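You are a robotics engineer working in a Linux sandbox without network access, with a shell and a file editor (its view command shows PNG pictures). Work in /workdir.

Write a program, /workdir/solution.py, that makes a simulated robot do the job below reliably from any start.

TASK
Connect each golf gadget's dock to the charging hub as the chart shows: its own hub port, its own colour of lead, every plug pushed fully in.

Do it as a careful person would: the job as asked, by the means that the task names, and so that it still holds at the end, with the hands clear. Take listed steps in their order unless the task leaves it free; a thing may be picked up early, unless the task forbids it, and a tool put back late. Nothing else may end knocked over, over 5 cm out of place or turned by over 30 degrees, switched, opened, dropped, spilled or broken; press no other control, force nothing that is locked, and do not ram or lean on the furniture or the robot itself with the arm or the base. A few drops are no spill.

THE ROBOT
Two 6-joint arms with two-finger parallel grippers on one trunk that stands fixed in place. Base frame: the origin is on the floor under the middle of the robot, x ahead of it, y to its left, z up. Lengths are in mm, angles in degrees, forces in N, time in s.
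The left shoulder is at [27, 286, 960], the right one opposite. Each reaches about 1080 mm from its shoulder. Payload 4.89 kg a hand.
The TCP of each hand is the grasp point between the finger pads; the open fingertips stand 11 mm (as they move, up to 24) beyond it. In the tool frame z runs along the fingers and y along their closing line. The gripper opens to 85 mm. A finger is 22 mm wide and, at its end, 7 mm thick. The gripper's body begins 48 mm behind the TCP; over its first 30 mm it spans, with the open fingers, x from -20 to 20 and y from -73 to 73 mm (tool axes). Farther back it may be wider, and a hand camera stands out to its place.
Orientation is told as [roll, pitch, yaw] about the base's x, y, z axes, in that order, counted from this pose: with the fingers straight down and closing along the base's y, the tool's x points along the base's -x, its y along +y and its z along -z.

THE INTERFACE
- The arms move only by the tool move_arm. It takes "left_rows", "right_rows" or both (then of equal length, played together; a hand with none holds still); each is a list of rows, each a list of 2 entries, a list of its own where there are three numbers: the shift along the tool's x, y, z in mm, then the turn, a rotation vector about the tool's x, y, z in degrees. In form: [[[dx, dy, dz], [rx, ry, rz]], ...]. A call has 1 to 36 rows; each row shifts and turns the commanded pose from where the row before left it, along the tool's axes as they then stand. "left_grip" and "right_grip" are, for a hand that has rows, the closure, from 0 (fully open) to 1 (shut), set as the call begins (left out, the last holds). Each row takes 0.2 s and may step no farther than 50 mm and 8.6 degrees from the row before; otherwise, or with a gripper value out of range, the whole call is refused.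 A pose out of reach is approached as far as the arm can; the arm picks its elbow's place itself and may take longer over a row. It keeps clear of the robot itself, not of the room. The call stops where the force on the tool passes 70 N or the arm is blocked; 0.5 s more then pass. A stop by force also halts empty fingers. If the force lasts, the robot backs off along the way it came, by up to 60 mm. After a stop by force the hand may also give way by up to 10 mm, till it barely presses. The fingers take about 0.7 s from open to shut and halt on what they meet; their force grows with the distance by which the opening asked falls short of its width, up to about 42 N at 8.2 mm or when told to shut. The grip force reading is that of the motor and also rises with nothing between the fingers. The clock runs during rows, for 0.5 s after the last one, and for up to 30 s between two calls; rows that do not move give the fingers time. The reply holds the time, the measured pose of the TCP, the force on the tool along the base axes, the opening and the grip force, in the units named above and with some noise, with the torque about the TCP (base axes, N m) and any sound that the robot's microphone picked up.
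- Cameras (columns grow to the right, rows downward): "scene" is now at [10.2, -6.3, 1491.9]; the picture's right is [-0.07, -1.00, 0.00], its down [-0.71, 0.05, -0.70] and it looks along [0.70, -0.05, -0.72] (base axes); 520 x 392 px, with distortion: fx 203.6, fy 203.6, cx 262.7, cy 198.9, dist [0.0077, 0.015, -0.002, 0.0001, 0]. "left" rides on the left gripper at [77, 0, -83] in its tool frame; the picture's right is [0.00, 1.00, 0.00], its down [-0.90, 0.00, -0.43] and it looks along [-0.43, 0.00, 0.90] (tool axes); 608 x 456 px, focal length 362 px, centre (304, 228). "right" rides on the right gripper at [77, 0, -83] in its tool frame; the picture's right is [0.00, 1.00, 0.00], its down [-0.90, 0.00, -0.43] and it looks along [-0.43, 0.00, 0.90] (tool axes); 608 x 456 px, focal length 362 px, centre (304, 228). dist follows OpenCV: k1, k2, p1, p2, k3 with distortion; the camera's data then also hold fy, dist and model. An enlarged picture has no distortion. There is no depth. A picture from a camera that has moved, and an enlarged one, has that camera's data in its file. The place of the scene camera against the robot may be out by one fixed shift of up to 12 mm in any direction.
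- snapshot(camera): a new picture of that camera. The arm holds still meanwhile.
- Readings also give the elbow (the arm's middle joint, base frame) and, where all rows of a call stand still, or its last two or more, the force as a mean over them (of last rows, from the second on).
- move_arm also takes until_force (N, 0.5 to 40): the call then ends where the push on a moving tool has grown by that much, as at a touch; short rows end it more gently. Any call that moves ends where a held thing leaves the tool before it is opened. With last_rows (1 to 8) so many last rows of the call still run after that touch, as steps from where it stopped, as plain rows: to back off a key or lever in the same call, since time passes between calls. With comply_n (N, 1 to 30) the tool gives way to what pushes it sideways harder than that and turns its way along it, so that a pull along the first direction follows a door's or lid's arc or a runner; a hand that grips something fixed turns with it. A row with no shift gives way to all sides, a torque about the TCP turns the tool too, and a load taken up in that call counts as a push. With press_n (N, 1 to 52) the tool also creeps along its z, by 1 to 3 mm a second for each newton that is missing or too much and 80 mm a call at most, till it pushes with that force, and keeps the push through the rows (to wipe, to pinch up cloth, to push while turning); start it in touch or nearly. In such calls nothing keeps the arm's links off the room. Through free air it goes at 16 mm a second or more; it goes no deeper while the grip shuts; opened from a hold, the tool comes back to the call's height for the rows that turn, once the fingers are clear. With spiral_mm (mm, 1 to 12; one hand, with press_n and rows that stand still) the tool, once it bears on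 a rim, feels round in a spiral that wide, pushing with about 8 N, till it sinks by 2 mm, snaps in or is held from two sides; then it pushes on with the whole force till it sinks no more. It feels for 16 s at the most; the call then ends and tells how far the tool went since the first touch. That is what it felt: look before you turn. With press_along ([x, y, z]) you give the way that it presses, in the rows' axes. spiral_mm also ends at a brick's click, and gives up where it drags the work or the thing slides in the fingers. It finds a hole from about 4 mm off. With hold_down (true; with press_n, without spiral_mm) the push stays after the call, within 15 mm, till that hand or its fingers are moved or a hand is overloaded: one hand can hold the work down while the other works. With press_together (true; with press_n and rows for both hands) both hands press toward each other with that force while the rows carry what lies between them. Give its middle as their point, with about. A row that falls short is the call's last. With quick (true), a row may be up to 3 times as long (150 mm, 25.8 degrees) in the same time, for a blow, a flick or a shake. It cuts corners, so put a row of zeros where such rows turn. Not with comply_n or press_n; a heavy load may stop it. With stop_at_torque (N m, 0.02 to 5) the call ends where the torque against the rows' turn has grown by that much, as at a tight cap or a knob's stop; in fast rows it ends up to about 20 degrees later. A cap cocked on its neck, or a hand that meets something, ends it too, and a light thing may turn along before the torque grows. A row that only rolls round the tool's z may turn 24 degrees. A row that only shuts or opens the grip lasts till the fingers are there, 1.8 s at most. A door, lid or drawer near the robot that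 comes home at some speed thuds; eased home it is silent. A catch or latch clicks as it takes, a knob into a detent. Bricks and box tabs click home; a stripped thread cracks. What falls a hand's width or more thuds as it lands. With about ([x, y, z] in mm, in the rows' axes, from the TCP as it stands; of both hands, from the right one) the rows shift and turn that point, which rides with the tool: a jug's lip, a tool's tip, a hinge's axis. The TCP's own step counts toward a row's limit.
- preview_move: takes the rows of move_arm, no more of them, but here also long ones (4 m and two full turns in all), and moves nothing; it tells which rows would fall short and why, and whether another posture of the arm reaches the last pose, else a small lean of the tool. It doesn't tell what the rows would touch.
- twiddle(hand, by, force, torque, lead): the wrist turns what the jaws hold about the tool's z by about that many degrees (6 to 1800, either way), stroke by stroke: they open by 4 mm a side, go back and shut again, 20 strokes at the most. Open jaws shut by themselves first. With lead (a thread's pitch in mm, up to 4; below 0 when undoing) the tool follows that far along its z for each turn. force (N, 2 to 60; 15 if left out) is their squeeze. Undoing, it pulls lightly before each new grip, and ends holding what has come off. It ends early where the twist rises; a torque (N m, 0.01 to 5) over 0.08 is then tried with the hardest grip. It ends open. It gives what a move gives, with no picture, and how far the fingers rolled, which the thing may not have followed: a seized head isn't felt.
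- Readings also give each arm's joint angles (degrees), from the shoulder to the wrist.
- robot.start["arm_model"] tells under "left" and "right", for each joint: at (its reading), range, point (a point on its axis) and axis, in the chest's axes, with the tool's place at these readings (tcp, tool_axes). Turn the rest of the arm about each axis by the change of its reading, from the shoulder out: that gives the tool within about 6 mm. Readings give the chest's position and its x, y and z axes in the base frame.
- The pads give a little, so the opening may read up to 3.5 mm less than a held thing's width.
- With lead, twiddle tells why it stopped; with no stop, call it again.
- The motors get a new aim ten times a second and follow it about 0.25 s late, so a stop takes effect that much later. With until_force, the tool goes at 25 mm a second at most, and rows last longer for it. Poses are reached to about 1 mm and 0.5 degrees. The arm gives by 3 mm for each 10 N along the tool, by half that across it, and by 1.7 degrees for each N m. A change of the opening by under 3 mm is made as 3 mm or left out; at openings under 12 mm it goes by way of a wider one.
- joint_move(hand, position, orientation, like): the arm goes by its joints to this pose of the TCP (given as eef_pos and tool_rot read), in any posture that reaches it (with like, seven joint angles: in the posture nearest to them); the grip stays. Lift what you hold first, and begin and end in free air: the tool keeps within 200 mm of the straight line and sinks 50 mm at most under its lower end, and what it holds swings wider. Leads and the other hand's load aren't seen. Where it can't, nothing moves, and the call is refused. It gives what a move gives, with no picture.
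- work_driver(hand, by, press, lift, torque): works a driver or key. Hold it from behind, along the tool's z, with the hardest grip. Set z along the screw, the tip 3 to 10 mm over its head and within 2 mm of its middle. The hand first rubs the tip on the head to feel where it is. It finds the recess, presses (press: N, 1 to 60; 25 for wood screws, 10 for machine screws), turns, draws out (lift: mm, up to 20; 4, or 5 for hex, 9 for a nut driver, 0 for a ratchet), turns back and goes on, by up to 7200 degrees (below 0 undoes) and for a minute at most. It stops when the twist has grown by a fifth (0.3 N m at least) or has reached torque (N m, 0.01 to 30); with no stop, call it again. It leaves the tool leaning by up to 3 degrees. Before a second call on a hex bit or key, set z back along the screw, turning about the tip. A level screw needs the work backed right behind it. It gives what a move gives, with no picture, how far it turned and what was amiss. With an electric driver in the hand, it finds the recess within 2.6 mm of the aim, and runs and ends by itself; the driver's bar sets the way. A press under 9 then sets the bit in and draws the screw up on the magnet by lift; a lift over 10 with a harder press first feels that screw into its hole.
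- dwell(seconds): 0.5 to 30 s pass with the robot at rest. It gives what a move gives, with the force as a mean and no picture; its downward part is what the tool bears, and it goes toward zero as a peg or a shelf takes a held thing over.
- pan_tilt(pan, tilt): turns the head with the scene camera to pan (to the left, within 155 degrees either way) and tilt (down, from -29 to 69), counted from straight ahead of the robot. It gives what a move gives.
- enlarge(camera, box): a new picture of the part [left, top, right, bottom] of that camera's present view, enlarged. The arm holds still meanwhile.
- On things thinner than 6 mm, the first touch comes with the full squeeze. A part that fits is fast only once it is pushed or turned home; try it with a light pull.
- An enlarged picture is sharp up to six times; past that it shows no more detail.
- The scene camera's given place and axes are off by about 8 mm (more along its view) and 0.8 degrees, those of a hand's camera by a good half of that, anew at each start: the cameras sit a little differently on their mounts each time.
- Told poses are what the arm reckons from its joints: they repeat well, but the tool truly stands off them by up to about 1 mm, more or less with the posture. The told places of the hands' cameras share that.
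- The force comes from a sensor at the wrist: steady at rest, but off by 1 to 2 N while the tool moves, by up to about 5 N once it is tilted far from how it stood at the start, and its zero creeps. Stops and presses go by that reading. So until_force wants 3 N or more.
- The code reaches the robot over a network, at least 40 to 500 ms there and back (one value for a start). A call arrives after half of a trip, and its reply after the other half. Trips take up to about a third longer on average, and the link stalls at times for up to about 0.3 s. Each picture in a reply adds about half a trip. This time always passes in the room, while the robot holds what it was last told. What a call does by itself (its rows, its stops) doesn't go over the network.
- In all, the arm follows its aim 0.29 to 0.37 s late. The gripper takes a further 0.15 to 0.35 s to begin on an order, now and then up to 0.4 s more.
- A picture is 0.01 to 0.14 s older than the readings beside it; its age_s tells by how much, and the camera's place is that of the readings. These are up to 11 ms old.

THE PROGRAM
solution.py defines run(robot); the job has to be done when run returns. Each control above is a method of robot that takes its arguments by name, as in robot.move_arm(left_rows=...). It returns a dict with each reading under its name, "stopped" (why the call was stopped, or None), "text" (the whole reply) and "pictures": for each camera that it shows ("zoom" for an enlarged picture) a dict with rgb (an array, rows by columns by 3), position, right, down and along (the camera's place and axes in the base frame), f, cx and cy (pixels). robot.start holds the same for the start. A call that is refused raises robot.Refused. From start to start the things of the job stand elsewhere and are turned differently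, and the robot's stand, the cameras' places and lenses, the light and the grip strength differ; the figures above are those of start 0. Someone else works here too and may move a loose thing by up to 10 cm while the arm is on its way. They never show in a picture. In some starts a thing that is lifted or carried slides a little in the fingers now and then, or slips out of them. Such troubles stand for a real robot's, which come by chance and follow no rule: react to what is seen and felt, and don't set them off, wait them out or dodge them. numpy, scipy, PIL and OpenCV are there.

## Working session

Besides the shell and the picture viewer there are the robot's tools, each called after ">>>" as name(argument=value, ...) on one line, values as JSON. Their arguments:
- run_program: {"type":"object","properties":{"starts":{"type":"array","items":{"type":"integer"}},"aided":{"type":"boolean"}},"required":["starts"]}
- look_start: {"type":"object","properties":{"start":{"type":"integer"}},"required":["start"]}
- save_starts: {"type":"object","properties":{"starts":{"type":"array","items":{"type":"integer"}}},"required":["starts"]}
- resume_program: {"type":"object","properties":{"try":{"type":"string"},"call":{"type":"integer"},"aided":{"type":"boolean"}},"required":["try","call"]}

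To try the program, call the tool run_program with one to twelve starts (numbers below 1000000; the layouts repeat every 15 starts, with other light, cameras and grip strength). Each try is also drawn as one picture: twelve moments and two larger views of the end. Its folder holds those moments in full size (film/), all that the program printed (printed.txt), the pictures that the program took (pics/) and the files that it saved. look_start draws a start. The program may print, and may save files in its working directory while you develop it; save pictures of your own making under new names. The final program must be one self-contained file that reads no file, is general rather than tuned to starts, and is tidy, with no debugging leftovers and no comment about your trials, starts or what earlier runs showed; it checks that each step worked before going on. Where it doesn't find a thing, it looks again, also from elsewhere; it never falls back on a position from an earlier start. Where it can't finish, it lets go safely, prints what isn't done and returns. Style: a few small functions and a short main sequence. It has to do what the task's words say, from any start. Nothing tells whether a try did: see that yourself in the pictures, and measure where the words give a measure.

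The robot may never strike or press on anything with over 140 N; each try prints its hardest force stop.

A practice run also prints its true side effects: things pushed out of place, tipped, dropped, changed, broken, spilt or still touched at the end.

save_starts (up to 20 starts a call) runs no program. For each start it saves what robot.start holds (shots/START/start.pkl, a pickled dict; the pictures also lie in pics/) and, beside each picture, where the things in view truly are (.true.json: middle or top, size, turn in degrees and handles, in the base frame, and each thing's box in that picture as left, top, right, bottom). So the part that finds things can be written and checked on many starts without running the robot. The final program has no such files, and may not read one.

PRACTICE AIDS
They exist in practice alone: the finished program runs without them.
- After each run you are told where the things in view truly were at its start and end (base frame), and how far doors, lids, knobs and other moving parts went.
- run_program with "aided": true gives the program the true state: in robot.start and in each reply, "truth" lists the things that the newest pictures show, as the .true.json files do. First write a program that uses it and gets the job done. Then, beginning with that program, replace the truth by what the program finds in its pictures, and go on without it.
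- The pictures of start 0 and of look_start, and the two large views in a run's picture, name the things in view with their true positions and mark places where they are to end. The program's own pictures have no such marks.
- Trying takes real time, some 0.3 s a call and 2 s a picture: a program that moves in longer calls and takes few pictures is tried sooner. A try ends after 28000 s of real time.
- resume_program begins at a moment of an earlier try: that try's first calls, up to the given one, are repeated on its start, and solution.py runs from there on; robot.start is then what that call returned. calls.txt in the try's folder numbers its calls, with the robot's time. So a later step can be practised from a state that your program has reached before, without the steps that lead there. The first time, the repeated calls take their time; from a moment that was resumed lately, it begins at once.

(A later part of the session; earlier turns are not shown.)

View /workdir/v/ov.png

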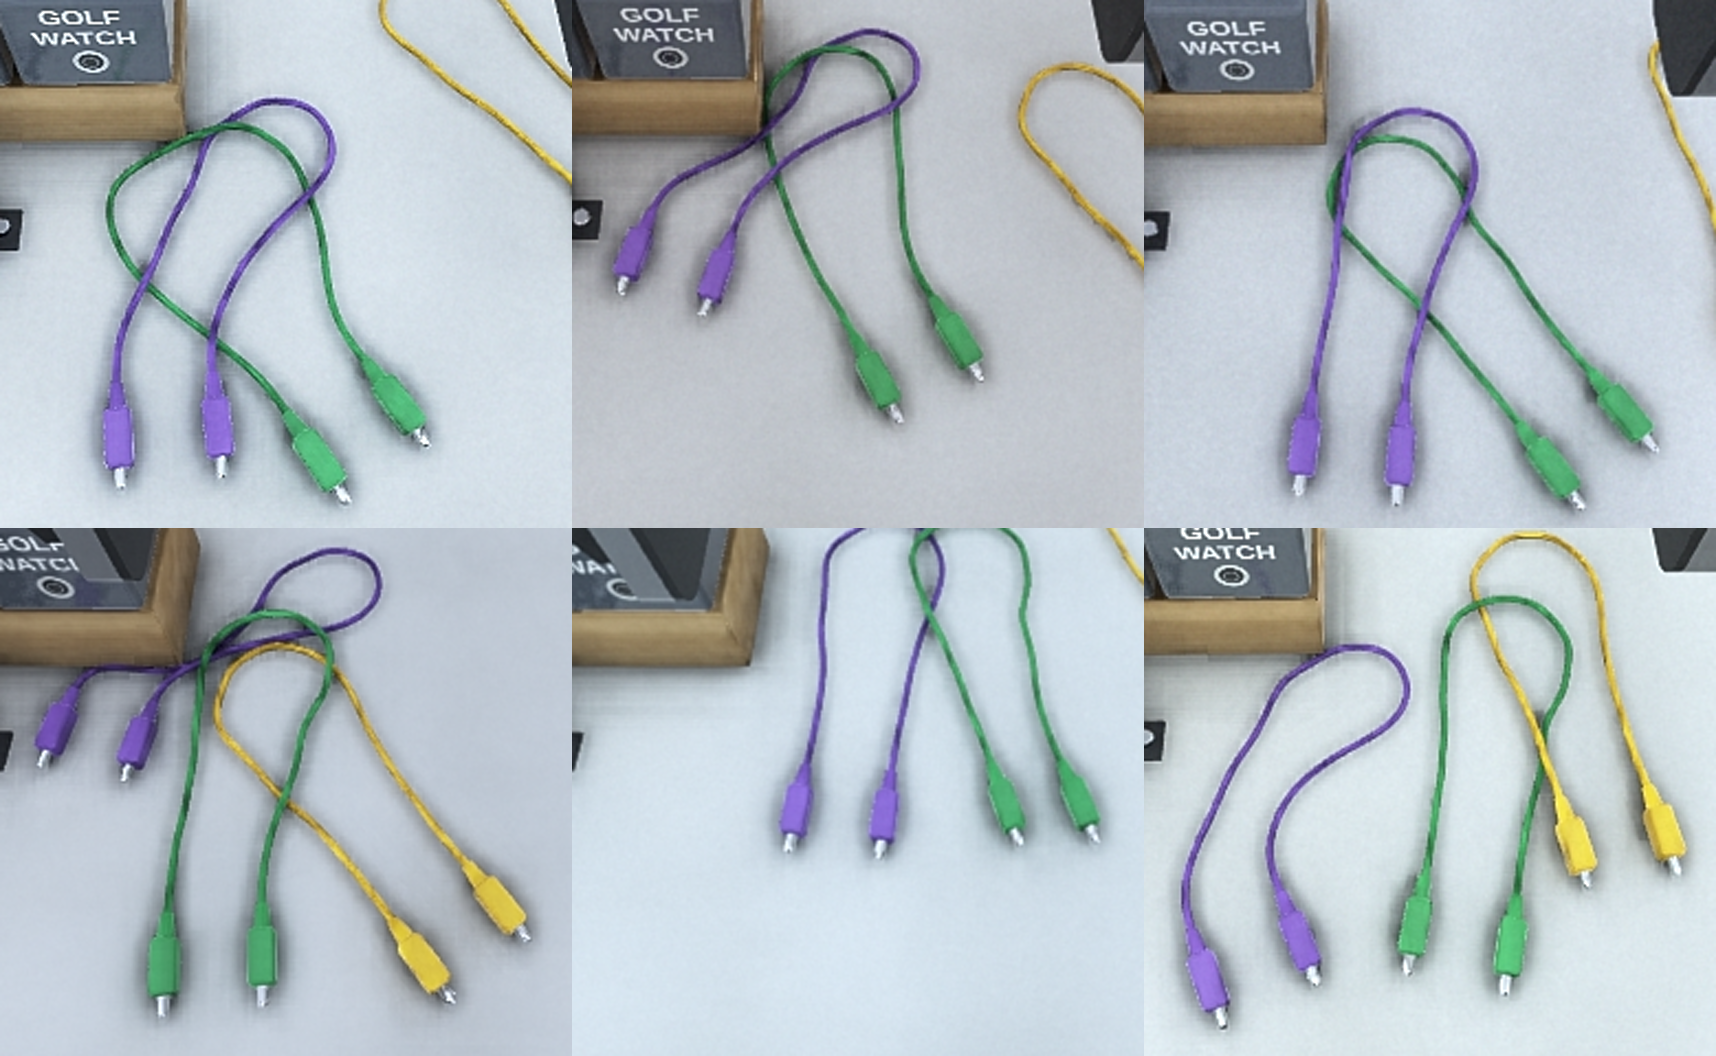

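```bash
cd /workdir && ls && wc -l src/*.py dbg.py && cat src/a_base.py src/b_rig.py
```

```text
bak
base.py
build.sh
dbg.py
e1.py
e2.py
e3.py
e4.py
e5.py
e6.py
e7.py
mont.py
notes.py
ov.py
pics
runs
sec.sh
shots
solution.py
src
start0
summ.py
t_ba.py
t_bad.py
t_c3.py
t_ch.py
t_chart.py
t_chart2.py
t_col.py
t_in.py
t_plan.py
t_plug.py
t_rig.py
t_rig2.py
t_seat.py
t_seat2.py
t_shape.py
t_st.py
t_st2.py
t_suit.py
t_suit2.py
t_top.py
tri0.py
v
  132 src/a_base.py
   88 src/b_rig.py
  125 src/c_arm.py
   89 src/d_chart.py
  134 src/e_plug.py
  150 src/f_hold.py
  293 src/g_job.py
   42 dbg.py
 1053 total
"""Connects each golf gadget's dock to the charging hub as the chart shows. Lengths in mm, angles in degrees."""
from collections import namedtuple
from functools import cached_property
from itertools import combinations, permutations, product

import cv2
import numpy as np
from scipy import ndimage
from scipy.optimize import least_squares
from scipy.spatial import cKDTree
from scipy.spatial.transform import Rotation

UP = np.array([0.0, 0.0, 1.0])
SIDE = {"left": 1, "right": -1}
FINGERS_DOWN = np.diag([-1.0, 1.0, -1.0])

# The hand: its camera and the point between the fingertips that takes a plug's axis, in tool axes.
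CAMERA = np.array([77.0, 0.0, -83.0])
CAMERA_AXIS = np.array([-0.431, 0.0, 0.902])
FINGERTIP = 24.0
CRUISE, GAPE, PINCH = 260.0, 27.0, 16.5
PITCH_BIAS = 1.3
PROBES = ((0, 0), (0, 2.7), (0, -2.7), (2.5, 0), (-2.5, 0), (0, 5.4), (0, -5.4))
STILL = [[[0, 0, 0], [0, 0, 0]]] * 3

# The rig in its own frame: the origin is on the table under the hub's middle port, x points into the sockets.
SOCKETS = np.array([[0, y, 21.3] for y in (84, 42, 0, -42, -84)]
                   + [[84, y, 76] for y in (169.3, 72.2, -13.6, -98.8, -182.3)], float)
PORTS, DOCKS = range(5), range(5, 10)
TABLE_FRONT = -150.0
HUB = np.array([[0, -114, 0], [57, 114, 50]], float)
BLOCKS = np.array([HUB, [[18, -136, 0], [40, 136, 7]], [[80, -224, 0], [168, 224, 52]],
                   [[84, -221, 50], [165, 221, 121]], [[90, -212, 120], [160, 215, 212]],
                   [[255, -380, 0], [450, 380, 450]]], float)

# A lead: its colours as hue ranges, its length, and its plug's barrel, square body and boot.
HUES = {"red": (-22, 16), "yellow": (40, 75), "green": (100, 165), "blue": (180, 234), "purple": (246, 308)}
HANG, SAG = 425.0, 65.0
BARREL, BODY, HALF, BOOT = 9.5, 28.0, 6.5, 13.0


class NotFound(Exception):
    """Something that the job cannot go on without was not found."""


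# ---------------------------------------------------------------- geometry

def unit(v):
    return v / np.linalg.norm(v, axis=-1, keepdims=True)


def wrap(angle):
    return (angle + 180) % 360 - 180


def turn(axis, angle):
    return Rotation.from_euler(axis, angle, degrees=True).as_matrix()


def heading(v):
    return np.degrees(np.arctan2(v[1], v[0]))


class Pose(namedtuple("Pose", "at yaw lean roll", defaults=(0.0, 0.0))):
    """A pose of the TCP. With lean the hand tips back toward its camera; yaw counts whole turns of the wrist."""

    @property
    def axes(self):
        return Rotation.from_euler("ZXY", [self.yaw, self.roll, -self.lean], degrees=True).as_matrix() @ FINGERS_DOWN

    def moved(self, by):
        return self._replace(at=self.at + by)

    def toward(self, other, share):
        return Pose(*(a + (b - a) * share for a, b in zip(self, other)))


def aim(target, distance, yaw, lean):
    """The pose from which the hand's camera has the target in the middle of its picture."""
    pose = Pose(np.zeros(3), yaw, lean)
    return pose.moved(target - pose.axes @ (CAMERA + distance * CAMERA_AXIS))


class View:
    """A picture with its camera. mount corrects the told camera: a shift and a turn in the camera's own axes.
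    white is the colour of the table; if it isn't given, the brightest parts of the picture stand for it."""

    def __init__(self, picture, mount=np.zeros(6), white=None):
        self.picture, self.rgb, self.f = picture, picture["rgb"], picture["f"]
        told = np.column_stack([unit(np.asarray(picture[k], float)) for k in ("right", "down", "along")])
        self.at = picture["position"] + told @ mount[:3]
        self.axes = told @ Rotation.from_rotvec(mount[3:], degrees=True).as_matrix()
        self.centre = np.array([picture["cx"], picture["cy"]]) - 0.5
        pale = self.rgb[::4, ::4].reshape(-1, 3)
        pale = pale[pale.min(axis=1) >= np.percentile(pale.min(axis=1), 88)]
        self.white = np.maximum(np.median(pale, axis=0), 1).astype(np.float32) if white is None else white

    def project(self, points):
        local = (points - self.at) @ self.axes
        return self.f * local[..., :2] / np.maximum(local[..., 2:], 1.0) + self.centre

    def on_plane(self, pixels, point, normal=UP):
        flat = (np.asarray(pixels, float) - self.centre) / self.f
        rays = flat @ self.axes[:, :2].T + self.axes[:, 2]
        return self.at + rays * ((point - self.at) @ normal / (rays @ normal))[..., None]

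    def pixel_size(self, points):
        return (points - self.at) @ self.axes[:, 2] / self.f

    def sample(self, points, image):
        pixels = self.project(points).astype(np.float32)
        return cv2.remap(image, pixels[..., 0], pixels[..., 1], cv2.INTER_LINEAR)

    @cached_property
    def grey(self):
        return self.rgb.astype(np.float32).mean(axis=2)

    @cached_property
    def hsv(self):
        return cv2.split(cv2.cvtColor(cv2.GaussianBlur(self.rgb / self.white, (0, 0), 0.6), cv2.COLOR_RGB2HSV))

    def mask(self, colour, palest=0.3):
        (low, high), (hue, saturation, value) = HUES[colour], self.hsv
        return (((hue - low) % 360 < high - low) & (saturation > palest) & (saturation * value > 0.12)).astype(np.uint8)


def grid(centre, right, down, half_width, half_height, step):
    """Points of a plane, laid out as the pixels of a picture of it."""
    u, v = (np.arange(-round(half / step), round(half / step) + 1) * step for half in (half_width, half_height))
    return centre + u[None, :, None] * right + v[:, None, None] * down


# ---------------------------------------------------------------- the hub and the docks

class Rig:
    """Where the hub and the row of docks stand; origin[2] is the height of the table."""

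    def __init__(self, origin, yaw, offsets=0.0):
        self.origin, self.yaw, self.axes = np.asarray(origin, float), yaw, turn("z", yaw)
        self.inward, self.left = self.axes[:, 0], self.axes[:, 1]
        self.sockets = self.world(SOCKETS + offsets)

    def world(self, points):
        return self.origin + np.asarray(points, float) @ self.axes.T

    def local(self, points):
        return (points - self.origin) @ self.axes

    def on_table(self, point):
        x, y, _ = self.local(point)
        return TABLE_FRONT - 15 < x < (450 if abs(y) > 215 else 85) and abs(y) < 680

    def resting_places(self, view, pixels):
        """Where a plug's middle is if it shows at these pixels and lies on the hub or else on the table."""
        high, low = (view.on_plane(pixels, self.world([0, 0, z + HALF])) for z in (HUB[1][2], 0))
        flat = self.local(high)[:, :2]
        return np.where(((flat > HUB[0][:2]) & (flat < HUB[1][:2])).all(axis=1, keepdims=True), high, low)


def ring_scores(view, points, step):
    """How much each point of a grid on an upright face looks like the middle of a socket's white ring."""
    half = round(10 / step)
    radius = np.hypot(*np.mgrid[-half:half + 1, -half:half + 1]) * step
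    ring = np.exp(-((radius - 7.3) / 1.4) ** 2).astype(np.float32)
    face = cv2.copyMakeBorder(view.sample(points, view.grey), half, half, half, half, cv2.BORDER_REPLICATE)
    contrast = cv2.matchTemplate(face, (ring - ring.mean()) / np.abs(ring - ring.mean()).sum(), cv2.TM_CCORR)
    return cv2.matchTemplate(face, ring, cv2.TM_CCOEFF_NORMED) * np.clip(contrast / 4, 0, 1)


def spot_rig(view, around):
    """The rig whose sockets best explain the rings in a distant picture, or None."""
    points = grid(around, np.array([0, -1.0, 0]), -UP, 450, 350, 1.0)
    score = np.max([ring_scores(view, points, step) for step in (0.77, 0.88, 1.0, 1.14, 1.3)], axis=0)
    peaks = np.argwhere((score == cv2.dilate(score, np.ones((9, 9)))) & (score > 0.4))
    peaks = peaks[np.argsort(-score[tuple(peaks.T)])[:40]]
    rings = view.project(points[tuple(peaks.T)])
    rays = view.on_plane(rings, view.at - UP) - view.at
    best, most = None, 5.5
    for first, last in ((0, 4), (5, 9), (6, 8)):
        span = SOCKETS[first] - SOCKETS[last]
        for a, b in np.argwhere(rays[:, None, 1] - rays[None, :, 1] > 0.05):
            yaw = heading(rays[a] - rays[b]) - 90
            if abs(yaw) < 25:
                socket = view.at + rays[a] * np.linalg.norm(span) / np.linalg.norm(rays[a] - rays[b])
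                rig = Rig(socket - turn("z", yaw) @ SOCKETS[first], yaw)
                miss = np.linalg.norm(view.project(rig.sockets)[:, None] - rings, axis=2).min(axis=1)
                count = np.exp(-(miss * np.linalg.norm(socket - view.at) / view.f / 5) ** 2).sum()
                if count > most:
                    best, most = rig, count
    return best


def find_rings(view, rig, reach):
    """{socket: pixel} for the rings of a close picture, each row of them sought within reach of its place."""
    step, found = 0.4, {}
    for row in (range(5), range(5, 10)):
        patches = [grid(rig.sockets[i], -rig.left, -UP, reach + 10, reach + 10, step) for i in row]
        scores = [ring_scores(view, patch, step) for patch in patches]
        total = sum(cv2.dilate(np.maximum(s, 0) ** 2, np.ones((9, 9))) for s in scores)
        shift = np.unravel_index(cv2.GaussianBlur(total, (0, 0), 2).argmax(), total.shape)
        near = np.hypot(*(np.indices(total.shape) - np.reshape(shift, (2, 1, 1)))) * step < 4
        for i, patch, score in zip(row, patches, scores):
            top = (score * near).max()
            weight = np.maximum(score * near - 0.85 * top, 0)
            if top > 0.7:
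                found[i] = view.project(np.tensordot(weight, patch, 2) / weight.sum())
    return found


def adjust(rig, sightings):
    """The rig and the camera's mount that best fit one hand's sightings, a list of (picture, rings)."""
    def misfit(x):
        sockets = Rig(x[:3], x[3], x[10:].reshape(10, 3)).sockets
        parts = [View(picture, x[4:10]).project(sockets[list(rings)]) - list(rings.values()) for picture, rings in sightings]
        return np.concatenate([x[4:10] / [5, 5, 10, 0.6, 0.6, 0.6], x[10:] / 0.4] + [p.ravel() for p in parts])

    x = least_squares(misfit, np.r_[rig.origin, rig.yaw, np.zeros(36)], loss="soft_l1", f_scale=2.0).x
    return Rig(x[:3], x[3], x[10:].reshape(10, 3)), x[4:10]
```

```bash
cd /workdir && cat src/c_arm.py src/d_chart.py src/e_plug.py
```

```text
# ---------------------------------------------------------------- the arms

def wrist(hand, pose):
    """(how far the arm is stretched, the angle of its last joint, its first wrist joint's place) at this pose."""
    axes, base = pose.axes, np.array([60.0, 420.0 * SIDE[hand], 960.0])
    centre = pose.at - 242 * axes[:, 2] - base
    pan = heading(centre) + SIDE[hand] * np.degrees(np.arcsin(min(134 / np.hypot(*centre[:2]), 1)))
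    normal = turn("z", pan)[:, 1]
    link = unit(np.cross(axes[:, 2], normal))
    joint = centre - 100 * link
    spin = np.degrees(np.arctan2(np.cross(link, axes[:, 0]) @ axes[:, 2], -link @ axes[:, 0]))
    spin = pose.yaw - pan + wrap(spin - pose.yaw + pan)
    return np.linalg.norm(joint - normal * (joint @ normal)), spin, base + joint


def reachable(hand, pose):
    stretch, spin, _ = wrist(hand, pose)
    return 250 < stretch < 795 and abs(spin) < 172


def hand_balls(opening):
    """Balls (x, y, z, radius) in tool axes that together cover the hand."""
    pad = opening / 2
    half = [(x, pad + 4, z, 4) for x in (-7, 7) for z in (20, 11, 2)]
    half += [(0, pad + 7, -10, 12), (0, pad + 10, -24, 14), (0, pad / 2 + 30, -44, 15), (0, pad / 4 + 46, -64, 14),
             (0, 22, -66, 21)]
    middle = [(0, 0, z, 38) for z in (-112, -145, -180)] + [(0, 0, -242, 64)]
    middle += [(-40, 0, -94, 19), (-40, 0, -112, 19), (84, 0, -99, 22), (55, 0, -112, 12)]
    return np.array(half + [(x, -y, z, r) for x, y, z, r in half] + middle, float)


class Arm:
    """One arm, with the rig as its own camera and joints place it. Both arms share seated, {socket: colour}."""

    def __init__(self, robot, hand, seated):
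        self.robot, self.hand, self.seated, self.reply = robot, hand, seated, robot.start
        self.rig, self.mount, self.view = None, np.zeros(6), None

    def read(self, name):
        return np.array(self.reply[f"{self.hand}_{name}"], float)

    @property
    def pose(self):
        tool = Rotation.from_euler("xyz", self.read("tool_rot"), degrees=True)
        yaw, roll, pitch = tool.as_euler("ZXY", degrees=True)
        joints = self.read("joint angles")
        wound = SIDE[self.hand] * (joints[6] - joints[0])
        return Pose(self.read("eef_pos"), wound + wrap(yaw - wound), -pitch, roll)

    def call(self, rows, opening=None, **options):
        if opening is not None:
            options[f"{self.hand}_grip"] = float(np.clip(1 - opening / 85, 0, 1))
        self.reply = self.robot.move_arm(**{f"{self.hand}_rows": rows}, **options)
        return not self.reply["stopped"]

    def move(self, *poses, step=40.0, **options):
        """Goes through the poses in straight lines; False if the move was stopped."""
        rows, last = [], self.pose
        for goal in poses:
            start = last
            count = int(max(np.linalg.norm(goal.at - start.at) / step, np.linalg.norm(np.subtract(goal[1:], start[1:])) / 7)) + 1
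            for k in range(1, count + 1):
                pose = start.toward(goal, k / count)
                spin = Rotation.from_matrix(last.axes.T @ pose.axes).as_rotvec(degrees=True)
                rows.append([((pose.at - last.at) @ last.axes).tolist(), spin.tolist()])
                last = pose
        return all(self.call(rows[k:k + 36], **options) for k in range(0, len(rows), 36))

    def settle(self, pose):
        """Goes to a pose close by and takes out what the arm is left off by."""
        for _ in range(3):
            if np.linalg.norm(self.pose.at - pose.at) > 0.7:
                self.move(pose, step=10)

    def grip(self, opening):
        self.call(STILL, opening)
        return float(self.read("opening"))

    def look(self):
        self.view = View(self.robot.snapshot(camera=self.hand)["pictures"][self.hand], self.mount)
        return self.view

    def zoom(self, target, width):
        """The camera's enlarged view of a piece this wide about the target."""
        pose = self.pose
        along, right = pose.axes @ CAMERA_AXIS, pose.axes[:, 1]
        whole = dict(self.view.picture, position=pose.at + pose.axes @ CAMERA, right=right, down=np.cross(along, right), along=along)
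        return View(enlarged(self.robot, self.hand, View(whole, self.mount), target, width), self.mount, self.view.white)

    def fly(self, goal, **options):
        """Goes to a pose by way of a height that clears everything on the table."""
        here = self.pose
        if np.linalg.norm(here.at - goal.at) < 6 and np.abs(np.subtract(here[1:], goal[1:])).max() < 2:
            return True
        height = max(self.rig.origin[2] + CRUISE, min(here.at[2], goal.at[2]))
        ends = [end.moved(max(height - end.at[2], 0) * UP) for end in (here, goal)]
        return self.move(*ends, goal, **options)

    def park(self):
        self.fly(Pose(self.rig.world([-80, 370 * SIDE[self.hand], 320]), self.rig.yaw), opening=85)


def enlarged(robot, camera, view, target, width):
    """An enlarged picture of the piece of a camera's view that is this wide about the target."""
    size = np.array(view.rgb.shape[1::-1])
    half = size * min(width / view.pixel_size(target) / size[0], 1) / 2
    middle = np.clip(view.project(target), half, size - half)
    box = np.r_[middle - half, middle + half].round()
    return robot.enlarge(camera=camera, box=[int(v) for v in box])["pictures"]["zoom"]


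def clearance(arm, pose, opening):
    """How far the hand at this pose stays from the hub, the docks, the gadgets, the chart and the seated plugs."""
    balls = hand_balls(opening)
    blocks = np.vstack([BLOCKS, SOCKETS[list(arm.seated), None] + [[-BODY - BOOT - 5, -HALF, -HALF], [0, HALF, HALF]]])
    centres = arm.rig.local(np.vstack([pose.at + balls[:, :3] @ pose.axes.T, wrist(arm.hand, pose)[2]]))
    apart = np.maximum(np.maximum(blocks[:, :1] - centres, centres - blocks[:, 1:]), 0)
    return (np.linalg.norm(apart, axis=2) - np.r_[balls[:, 3], 64]).min()


def possible(arm, pose, opening=2 * HALF, margin=3.0):
    own_side = SIDE[arm.hand] * arm.rig.local(pose.at)[1] > -130
    return own_side and reachable(arm.hand, pose) and clearance(arm, pose, opening) > margin


# ---------------------------------------------------------------- reading the chart

def lettering(patch):
    """The light letters on a dark label, their lines set side by side, as a vector that can be compared."""
    _, ink = cv2.threshold(patch, 0, 1, cv2.THRESH_OTSU)
    marks, _ = ndimage.label(ink)
    sizes = np.bincount(marks.ravel())
    sizes[np.r_[0, marks[0], marks[-1], marks[:, 0], marks[:, -1]]] = 0
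    letters = sizes[marks] > 25
    lines = [np.zeros((24, 1))]
    for rows, in ndimage.find_objects(ndimage.label(letters.any(axis=1))[0]):
        columns = np.flatnonzero(letters[rows].any(axis=0))
        line = letters[rows, columns[0]:columns[-1] + 1].astype(float)
        if len(line) > 9:
            lines.append(np.pad(cv2.resize(line, (24 * line.shape[1] // len(line) + 1, 24)), ((0, 0), (4, 4))))
    text = ndimage.gaussian_filter(cv2.resize(np.hstack(lines)[:, 5:-4] if lines[1:] else lines[0], (120, 24)), 1.5)
    text = (text - text.mean(axis=1, keepdims=True)).ravel()
    return text / (np.linalg.norm(text) + 1e-9)


def socket_label(view, rig, socket):
    """The lettering above a socket."""
    rise, half_width, half_height = (19, 20, 10) if socket in PORTS else (26, 39, 17)
    points = grid(rig.sockets[socket] + rise * UP, -rig.left, -UP, half_width, half_height, 0.4)
    return lettering(view.sample(points, view.rgb.min(axis=2)))


def chart_line(view, colour):
    """The two ends of the longest straight bar of this colour, from left to right as the robot sees it, or None."""
    for shape in sorted(cv2.findContours(view.mask(colour), cv2.RETR_LIST, cv2.CHAIN_APPROX_NONE)[0], key=len, reverse=True):
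        middle, (length, width), angle = cv2.minAreaRect(shape)
        if length < width:
            length, width, angle = width, length, angle + 90
        if length > max(30, 6 * width):
            ends = middle + np.outer([-0.5, 0.5], length * turn("z", angle)[:2, 0])
            return ends[np.argsort(-ends[:, 0])]
    return None


def chart_rows(view):
    """{colour: the lettering at the left and at the right end of its line}, if a hand's picture shows every line."""
    lines = {colour: chart_line(view, colour) for colour in HUES}
    if any(ends is None for ends in lines.values()):
        return None
    order = sorted(lines, key=lambda colour: -lines[colour][:, 1].mean())
    flat = np.array([(end, row) for row in range(len(order)) for end in (0, 1)], float)
    warp, _ = cv2.findHomography(flat, np.vstack([lines[colour] for colour in order]))

    def label(row, start, stop):
        points = np.dstack(np.meshgrid(np.arange(start, stop, 1 / 200), row + np.arange(-0.52, 0.48, 1 / 80)))
        pixels = cv2.perspectiveTransform(points, warp).astype(np.float32)
        return lettering(cv2.remap(view.rgb.min(axis=2), pixels, None, cv2.INTER_CUBIC))

    return {colour: (label(row, -0.65, 0.05), label(row, 0.95, 2.35)) for row, colour in enumerate(order)}


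def match_labels(wanted, sockets, labels):
    """For each wanted lettering the socket that bears it, or None unless one pairing is clearly the best."""
    ranked = sorted((sum(text @ labels[s] for text, s in zip(wanted, pairing)), pairing) for pairing in permutations(sockets))
    (second, _), (best, pairing) = ranked[-2:]
    dbg("match", round(best, 2), round(best - second, 2), pairing)
    return pairing if best > 0.55 * len(wanted) and best - second > 0.08 else None


def read_chart(arms):
    """{colour: (hub port, dock socket)} as the chart has it. Each hand tries from several places."""
    for (y, height, lean), arm in product(((20, 310, 38), (110, 350, 42), (60, 270, 32)), arms):
        rig, labels = arm.rig, {}
        arm.fly(aim(rig.world([84, SIDE[arm.hand] * y / 3, 110]), 380, rig.yaw, lean - 12), opening=85)
        for socket, place in enumerate(rig.sockets):
            labels[socket] = socket_label(arm.zoom(place + 20 * UP, 150), rig, socket)
        arm.fly(aim(rig.world([350, SIDE[arm.hand] * y, height]), 560, rig.yaw, lean))
        rows = chart_rows(arm.look())
        arm.park()
        ends = rows and [match_labels(texts, sockets, labels) for texts, sockets in zip(zip(*rows.values()), (PORTS, DOCKS))]
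        if ends and all(ends):
            return dict(zip(rows, zip(*ends)))
    raise NotFound("the chart could not be read")


def in_order(wiring):
    """The wiring in the order in which the fewest cords hang from a dock over a port that is still empty."""
    def hindrance(order):
        return sum(max(60 - abs(SOCKETS[wiring[first][1], 1] - SOCKETS[wiring[later][0], 1]), 0)
                   for first, later in combinations(order, 2))

    return {colour: wiring[colour] for colour in min(permutations(wiring), key=hindrance)}


# ---------------------------------------------------------------- seeing plugs

def plug_shape(edge=3.0, wide=4.7, narrow=2.9):
    """Points whose hulls are the body, with its rounded edges, and the boot; the origin is at the barrel's root."""
    octant = unit(np.array([v for v in product(range(3), repeat=3) if any(v)], float))
    corner = [BODY / 2 - edge, HALF - edge, HALF - edge] + edge * octant
    body = np.vstack([corner * signs for signs in product((-1, 1), repeat=3)]) - [BODY / 2, 0, 0]
    around = np.linspace(0, 2 * np.pi, 24, endpoint=False)
    boot = [(x, r * np.cos(a), r * np.sin(a)) for x, r in ((-BODY, wide), (-BODY - BOOT, narrow)) for a in around]
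    return body, np.array(boot)


PLUG_SHAPE = plug_shape()


class Plug(namedtuple("Plug", "front yaw pitch roll", defaults=(0.0, 0.0))):
    """The middle of a plug body's front face and the way its barrel points; pitch is upward."""

    @classmethod
    def about(cls, middle, yaw):
        return cls(middle + turn("z", yaw)[:, 0] * BODY / 2, yaw)

    @property
    def axes(self):
        return Rotation.from_euler("ZYX", [self.yaw, -self.pitch, self.roll], degrees=True).as_matrix()

    def along(self, distance):
        return self.front + np.multiply.outer(distance, self.axes[:, 0])

    @property
    def middle(self):
        return self.along(-BODY / 2)


def outlines(view, plug):
    """The outlines of the body and of the boot in a picture, as convex polygons."""
    shapes = [view.project(plug.front + part @ plug.axes.T) for part in PLUG_SHAPE]
    return [s[cv2.convexHull(s.astype(np.float32), returnPoints=False).ravel()] for s in shapes]


def outside(polygon, pixels):
    """How far the pixels lie outside a convex polygon."""
    sides = np.roll(polygon, -1, axis=0) - polygon
    normals = sides[:, ::-1] * [1, -1] / (np.linalg.norm(sides, axis=1, keepdims=True) + 1e-9)
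    return (pixels @ normals.T - (normals * polygon).sum(axis=1)).max(axis=1)


def edge_pixels(mask):
    """The points halfway between a mask's pixels and their neighbours outside it."""
    across, down = np.argwhere(mask[:, 1:] != mask[:, :-1]), np.argwhere(mask[1:] != mask[:-1])
    return np.vstack([across[:, ::-1] + [0.5, 0], down[:, ::-1] + [0, 0.5]])


def plug_edges(view, colour, plug, upto):
    """The edges of what has the plug's colour and is about as saturated, about the plug and upto so far along it."""
    saturation = np.median(view.sample(plug.along(np.arange(-38.0, -4))[None], view.hsv[1]))
    edges = edge_pixels(view.mask(colour, max(0.3, 0.6 * saturation)))
    places = (view.on_plane(edges, plug.middle) - plug.front) @ plug.axes
    return edges[(np.linalg.norm(places + [BODY / 2, 0, 0], axis=1) < 48) & (places[:, 0] < upto)]


def off_outline(view, plug, pixels):
    """How many mm the pixels lie outside the plug's outline."""
    return np.minimum(*(outside(shape, pixels) for shape in outlines(view, plug))) * view.pixel_size(plug.middle)


def support(view, edges, plug):
    """The share of the plug's outline along which the picture has an edge."""
    size, shapes, rim = view.pixel_size(plug.middle), outlines(view, plug), []
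    for own, other in (shapes, shapes[::-1]):
        closed = np.vstack([own, own[:1]])
        run = np.r_[0, np.cumsum(np.linalg.norm(np.diff(closed, axis=0), axis=1))]
        points = np.column_stack([np.interp(np.arange(0, run[-1], 0.7 / size), run, c) for c in closed.T])
        rim.append(points[outside(other, points) > 0])
    return float(np.mean(cKDTree(edges).query(np.vstack(rim))[0] < 1 + 0.5 / size))


def fit_plug(views, colour, guess, spread, upto=BODY):
    """The plug near a guess that fits the views best, and its least support. spread tells how far off the guess
    may be: ahead, sideways and upward, and in yaw, pitch and roll."""
    edges, spread = [plug_edges(view, colour, guess, upto) for view in views], np.array(spread, float)

    def make(x):
        return Plug(guess.front + guess.axes @ (x[:3] * spread[:3]), *np.add(guess[1:], x[3:] * spread[3:]))

    def misfit(x, near, blur):
        plug = make(x)
        parts = [np.arctan(off_outline(view, plug, e) / blur) * np.sqrt(160 / len(e)) for view, e in zip(views, near)]
        return np.concatenate(parts + [np.arcsinh(x)])

    def near_outline(view, pixels, plug, gate):
        cord = np.linalg.norm(pixels - view.project(plug.along(-BODY - BOOT - 6)), axis=1) * view.pixel_size(plug.middle)
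        pixels = pixels[(np.abs(off_outline(view, plug, pixels)) < gate) & (cord > 7)]
        return pixels[::len(pixels) // 300 + 1]

    x = np.zeros(6)
    for gate, blur in ((7, 3.0), (3, 1.0), (1.5, max(0.35, views[0].pixel_size(guess.middle) / 2))):
        near = [near_outline(view, e, make(x), gate) for view, e in zip(views, edges)]
        if min(map(len, near)) < 12:
            return guess, 0.0
        x = least_squares(misfit, x, args=(near, blur), max_nfev=15).x
    return make(x), min(support(view, e, make(x)) for view, e in zip(views, edges))


def lying_guess(view, mask, middle):
    """The level plug about this middle that best covers the mask."""
    marks = np.array([(x, y, 0) for x in (-11, -5, 5, 11) for y in (-4, 4)] + [(x, 0, 0) for x in (-17, -21, -25, -29)]
                     + [(x, y, 0) for x in (-8, 0, 8) for y in (-13, 13)] + [(x, y, 0) for x in (21, 26) for y in (-3, 3)])
    worth = np.r_[np.ones(12), -0.7 * np.ones(10)]
    yaws = np.arange(0, 360, 10)
    covered = view.sample(np.array([middle + marks @ turn("z", yaw).T for yaw in yaws]), mask.astype(np.float32))
    return Plug.about(middle, float(yaws[(covered @ worth).argmax()]))


def find_plugs(view, colour, rig):
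    """(plug, support) for the plugs of one colour that a picture shows lying on the table or on the hub."""
    mask = view.mask(colour)
    depth = cv2.distanceTransform(mask, cv2.DIST_L2, cv2.DIST_MASK_PRECISE)
    pixels = np.argwhere(depth > 2)[:, ::-1]
    thick = depth[pixels[:, 1], pixels[:, 0]] * view.pixel_size(rig.resting_places(view, pixels)) > 4.3
    cores = np.zeros_like(mask)
    cores[pixels[thick, 1], pixels[thick, 0]] = 1
    _, _, stats, centres = cv2.connectedComponentsWithStats(cores)
    found = []
    for area, middle in zip(stats[1:, cv2.CC_STAT_AREA], rig.resting_places(view, centres[1:])):
        if 6 < area * view.pixel_size(middle) ** 2 < 700 and rig.on_table(middle):
            guess = lying_guess(view, mask, middle)
            fits = [fit_plug([view], colour, g, (8, 8, 0.2, 20, 1, 2)) for g in (guess, Plug.about(middle, guess.yaw + 180))]
            plug, share = max(fits, key=lambda fit: fit[1])
            if share > 0.66 and all(np.linalg.norm(plug.middle - other.middle) > 10 for other, _ in found):
                found.append((plug, share))
    return found
```

```bash
cd /workdir && cat src/f_hold.py dbg.py
```

```text
# ---------------------------------------------------------------- holding plugs

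class Hold(namedtuple("Hold", "arm front lean roll back")):
    """How a plug sits in a hand: its front in tool axes, the hand's lean and roll that make it level, and
    back, 0 if its barrel points away from the camera and 180 if toward it."""

    @classmethod
    def planned(cls, arm, lean, roll=0, back=0, rise=1.5):
        """The hold got on a lying plug with the fingertips this far above its underside."""
        axes = Pose(np.zeros(3), 0, lean, roll).axes
        tips = rise - HALF + abs(11 * np.sin(np.radians(lean))) + abs(19 * np.sin(np.radians(roll)))
        front = np.array([PINCH * np.cos(np.radians(back)), 0, -tips]) @ axes + [0, 0, FINGERTIP]
        return cls(arm, front, lean, roll, back)

    def pose(self, front, yaw):
        """The hand's pose that puts the plug's front here, with the barrel level and along yaw."""
        pose = Pose(np.zeros(3), yaw - self.back, self.lean, self.roll)
        return pose.moved(front - pose.axes @ self.front)

    def poses(self, front, yaw, opening=2 * HALF):
        """The same for each way round that the wrist can go there, as far as the hand has room."""
        poses = [self.pose(front, self.back + wrap(yaw - self.back) + turns) for turns in (0, -360, 360)]
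        return [pose for pose in poses if abs(pose.yaw) < 230 and possible(self.arm, pose, opening)
                and reachable(self.arm.hand, pose.moved(CRUISE * UP))]

    def before(self, socket, gap, above=0.0):
        rig = self.arm.rig
        return self.pose(rig.sockets[socket] - gap * rig.inward + above * UP, rig.yaw)

    def suits(self, socket, margin=0.5):
        return not (self.back or self.roll) and 0 <= self.lean < 38 and possible(self.arm, self.before(socket, 0), margin=margin)

    @property
    def plug(self):
        pose = self.arm.pose
        pitch = (pose.lean - self.lean) * np.cos(np.radians(self.back))
        return Plug(pose.at + pose.axes @ self.front, pose.yaw + self.back, pitch)

    def holding(self, plug):
        """This hold, corrected to where the plug is."""
        pose = self.arm.pose
        return self._replace(front=(plug.front - pose.at) @ pose.axes, lean=pose.lean - plug.pitch * np.cos(np.radians(self.back)))

    @property
    def filled(self):
        return abs(self.arm.read("opening") - 2 * HALF) < 2


GRASPS = sorted((abs(skew) + abs(lean - 10) / 3 + 2 * abs(roll), skew, lean, roll, back) for skew, lean, roll, back
                in product((0, -12, 12, -22, 22), (10, 2, 24, 32, 42, -15), (0, -12, 12), (0, 180)))


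def plan_grasp(arms, plug, rise=1.5, socket=None):
    """(cost, hold, pose) of the handiest grasp, one that suits the socket if that is given, or None.
    The closing fingers may have to turn the plug by a small skew."""
    for (cost, skew, lean, roll, back), arm in product(GRASPS, arms):
        hold = Hold.planned(arm, lean, roll, back, rise)
        if socket is None or hold.suits(socket):
            yaw = plug.yaw + skew
            for pose in hold.poses(plug.along(-PINCH) + PINCH * turn("z", yaw)[:, 0], yaw, GAPE):
                return cost, hold, pose
    return None


def measure(arm, colour, plug, hover):
    """Flies to the hover pose and measures the plug from there and from aside; None if it isn't there."""
    sides = (hover.moved(way * hover.axes[:, 1] + lift * UP) for lift, way in product((10, 70, 130), (110, -110)))
    side = next((pose for pose in sides if possible(arm, pose, GAPE, margin=20)), hover.moved(100 * UP))
    arm.fly(side, opening=GAPE)
    views = [arm.zoom(plug.middle, 120)]
    arm.move(hover.moved(max(side.at[2] - hover.at[2] - 10, 0) * UP), hover)
    views.append(arm.zoom(plug.middle, 120))
    plug, _ = fit_plug(views[1:], colour, plug, (8, 8, 0.1, 20, 0.5, 2))
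    plug, share = fit_plug(views, colour, plug, (3, 3, 0.7, 5, 2, 6))
    dbg("   hover", arm.rig.local(plug.middle), np.array(plug[1:]), round(share, 2))
    for view in views: note("hover", view, colour, plug, arm.pose)
    plug = plug._replace(pitch=plug.pitch + PITCH_BIAS)
    on_table = arm.rig.world([0, 0, HALF + abs(11 * plug.axes[2, 0])])
    if plug.middle[2] < on_table[2] + 1.2:
        plug = plug._replace(front=plug.front - plug.middle + views[1].on_plane(views[1].project(plug.middle), on_table))
    return plug if share > 0.55 else None


def inspect(hold, colour):
    """The hold as the hand's camera shows it, or None if the fingers have no such plug."""
    if not hold.filled:
        return None
    view = hold.arm.zoom(hold.plug.middle, 75)
    plug, share = fit_plug([view], colour, hold.plug, (4, 1, 0.01, 0.01, 0.01, 0.01))
    dbg("   inspect", (plug.front - hold.plug.front) @ plug.axes, round(share, 2)); note("inspect", view, colour, plug, hold.arm.pose)
    return hold.holding(plug) if share > 0.4 else None


def close_on(hold, colour, plug, goal):
    """Lowers the open fingers to the goal and shuts them on the plug. Gives the hold, or None after letting go."""
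    arm = hold.arm
    if arm.move(goal.moved(max(arm.pose.at[2] - goal.at[2] - 15, 30) * UP), goal.moved(22 * UP), step=10, until_force=10):
        arm.settle(goal.moved(20 * UP))
        if arm.move(goal, step=3, until_force=8) or arm.pose.at[2] < goal.at[2] + 2.5:
            arm.grip(0)
            turned = Plug(np.zeros(3), arm.pose.yaw + hold.back, plug.pitch)
            hold = inspect(hold.holding(turned._replace(front=plug.along(-PINCH) + turned.along(PINCH))), colour)
            if hold:
                return hold
    let_go(arm)
    return None


def let_go(arm):
    arm.grip(GAPE)
    back = -4 * turn("z", arm.pose.yaw)[:, 0]
    arm.move(arm.pose.moved(back + 3 * UP), arm.pose.moved(back + 55 * UP), until_force=20)


def carry(hold, *poses):
    """Moves with the plug, stopping if its cord snags; False if it did or if the plug is gone."""
    return hold.arm.move(*poses, step=20, until_force=12) and hold.filled


def push_home(hold, socket, shift):
    """Pushes the held plug at the socket before it, aiming off by shift; True once it has snapped in.
    The hardest push is kept for a barrel that has sunk into the hole."""
    arm, rig = hold.arm, hold.arm.rig
    arm.settle(hold.before(socket, 15).moved(shift))
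    arm.move(hold.before(socket, -4).moved(shift), step=1.2, until_force=6)
    heard, touch = arm.reply["text"], hold.plug.front
    for force in (20, 32, 46):
        sunk, gap = (hold.plug.front - touch) @ rig.inward, (rig.sockets[socket] - hold.plug.front) @ rig.inward
        dbg("   push", force, rig.local(hold.plug.front) - SOCKETS[socket])
        if gap > BARREL + 6 or not hold.filled or (force > 32 and sunk < 1.5 and gap > 4):
            break
        arm.call(STILL * 2, press_n=force, press_along=(rig.inward @ arm.pose.axes).tolist())
        if "snap" in heard + arm.reply["text"]:
            dbg("   snapped", force, rig.local(hold.plug.front) - SOCKETS[socket])
            return True
    arm.move(arm.pose.moved(-12 * rig.inward), step=2)
    return False


def is_home(arm, colour, socket):
    """Whether the hand's camera shows a plug of this colour fully in the socket. It goes by the plug's rear,
    since the glossy face mirrors its front."""
    home = Plug(arm.rig.sockets[socket], arm.rig.yaw)
    view = arm.zoom(home.middle, 100)
    plug, share = fit_plug([view], colour, home, (3, 1, 0.01, 1, 0.5, 3), upto=-6)
    dbg("   seated", (plug.front - home.front) @ home.axes, round(share, 2)); note("seated", view, colour, plug, arm.pose)
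    depth, aside, _ = (plug.front - home.front) @ home.axes
    return share > 0.4 and -1.5 < depth < 6 and abs(aside) < 3




# ---- development wrapper
import pickle as _pk, time as _time, traceback as _tb
_LOG = open("debug.txt", "w"); _NOTES = open("notes.pkl", "wb"); _P = [None]
def dbg(*a):
    print(*[np.round(x, 1).tolist() if isinstance(x, (np.ndarray, float, np.floating)) else x for x in a], file=_LOG, flush=True)
def note(kind, view, colour, plug, pose):
    pic = {k: v for k, v in view.picture.items() if k != "rgb"}
    truth = _P[0].truth
    truth = [t for t in (truth["things"] if isinstance(truth, dict) else truth or []) if t["name"] == colour + " plug"]
    _pk.dump(dict(kind=kind, n=_P[0].n, png=cv2.imencode(".png", view.rgb)[1], pic=pic, at=view.at, axes=view.axes, white=view.white, colour=colour, plug=tuple(plug), pose=tuple(pose), truth=truth), _NOTES); _NOTES.flush()
    for t in truth:
        if np.linalg.norm(plug.middle - t["centre"]) < 20: dbg("      truth", t["centre"], wrap(t["yaw"] - 90), t.get("tilt"), "mine", plug.along(-15.5), wrap(plug.yaw))
def film(robot, colour=None, arm=None):
    if colour: return
    enlarged(robot, "scene", View(_P[0].scene), np.array((720, 0, 780), float), 1000)
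    truth = _P[0].truth
    for t in (truth["things"] if isinstance(truth, dict) else truth or []):
        if colour and t["name"] == colour + " plug": dbg("      hang", t["centre"] - arm.pose.at, t.get("tilt"), "z", t["centre"][2])
class _Proxy:
    def __init__(s, r): s._r = r; s.start = r.start; s.Refused = r.Refused; s.n = 0; s.truth = r.start.get("truth"); _P[0] = s
    def __getattr__(s, name):
        f = getattr(s._r, name)
        def g(**k):
            out = f(**k); s.n += 1
            if out.get("truth") is not None and out.get("pictures"): s.truth = out["truth"]
            if name == "snapshot" and k["camera"] == "scene": s.scene = out["pictures"]["scene"]
            if name == "move_arm":
                h = "left" if "left_rows" in k else "right"
                extra = [l for l in out["text"].split("\n") if l and not l.startswith(("left_", "right_", "chest", "head", "time_s", "left joints", "right joints"))]
                dbg(f"  #{s.n} t={out['time_s']:.0f}", h[0], len(k[h + '_rows']), " ".join(f"{a[-7:]}={np.round(b, 2).tolist()}" for a, b in k.items() if not a.endswith(("rows", "along"))), out[h + "_eef_pos"], out[h + "_tool_rot"], "F", out[h + "_wrist_force"], "w", out[h + "_opening"], "STOP" if out["stopped"] else "", [e.replace("; the commanded pose is now the measured one", "").replace("stopped in ", "")[:130] for e in extra] or "")
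            else:
                dbg(f"  #{s.n}", name, k)
            return out
        return g
_run = run
def run(robot):
    t = _time.time()
    try: _run(_Proxy(robot))
    except Exception: dbg(_tb.format_exc()); print(_tb.format_exc()[-300:])
    dbg("real", _time.time() - t, "cpu", _time.process_time())
```

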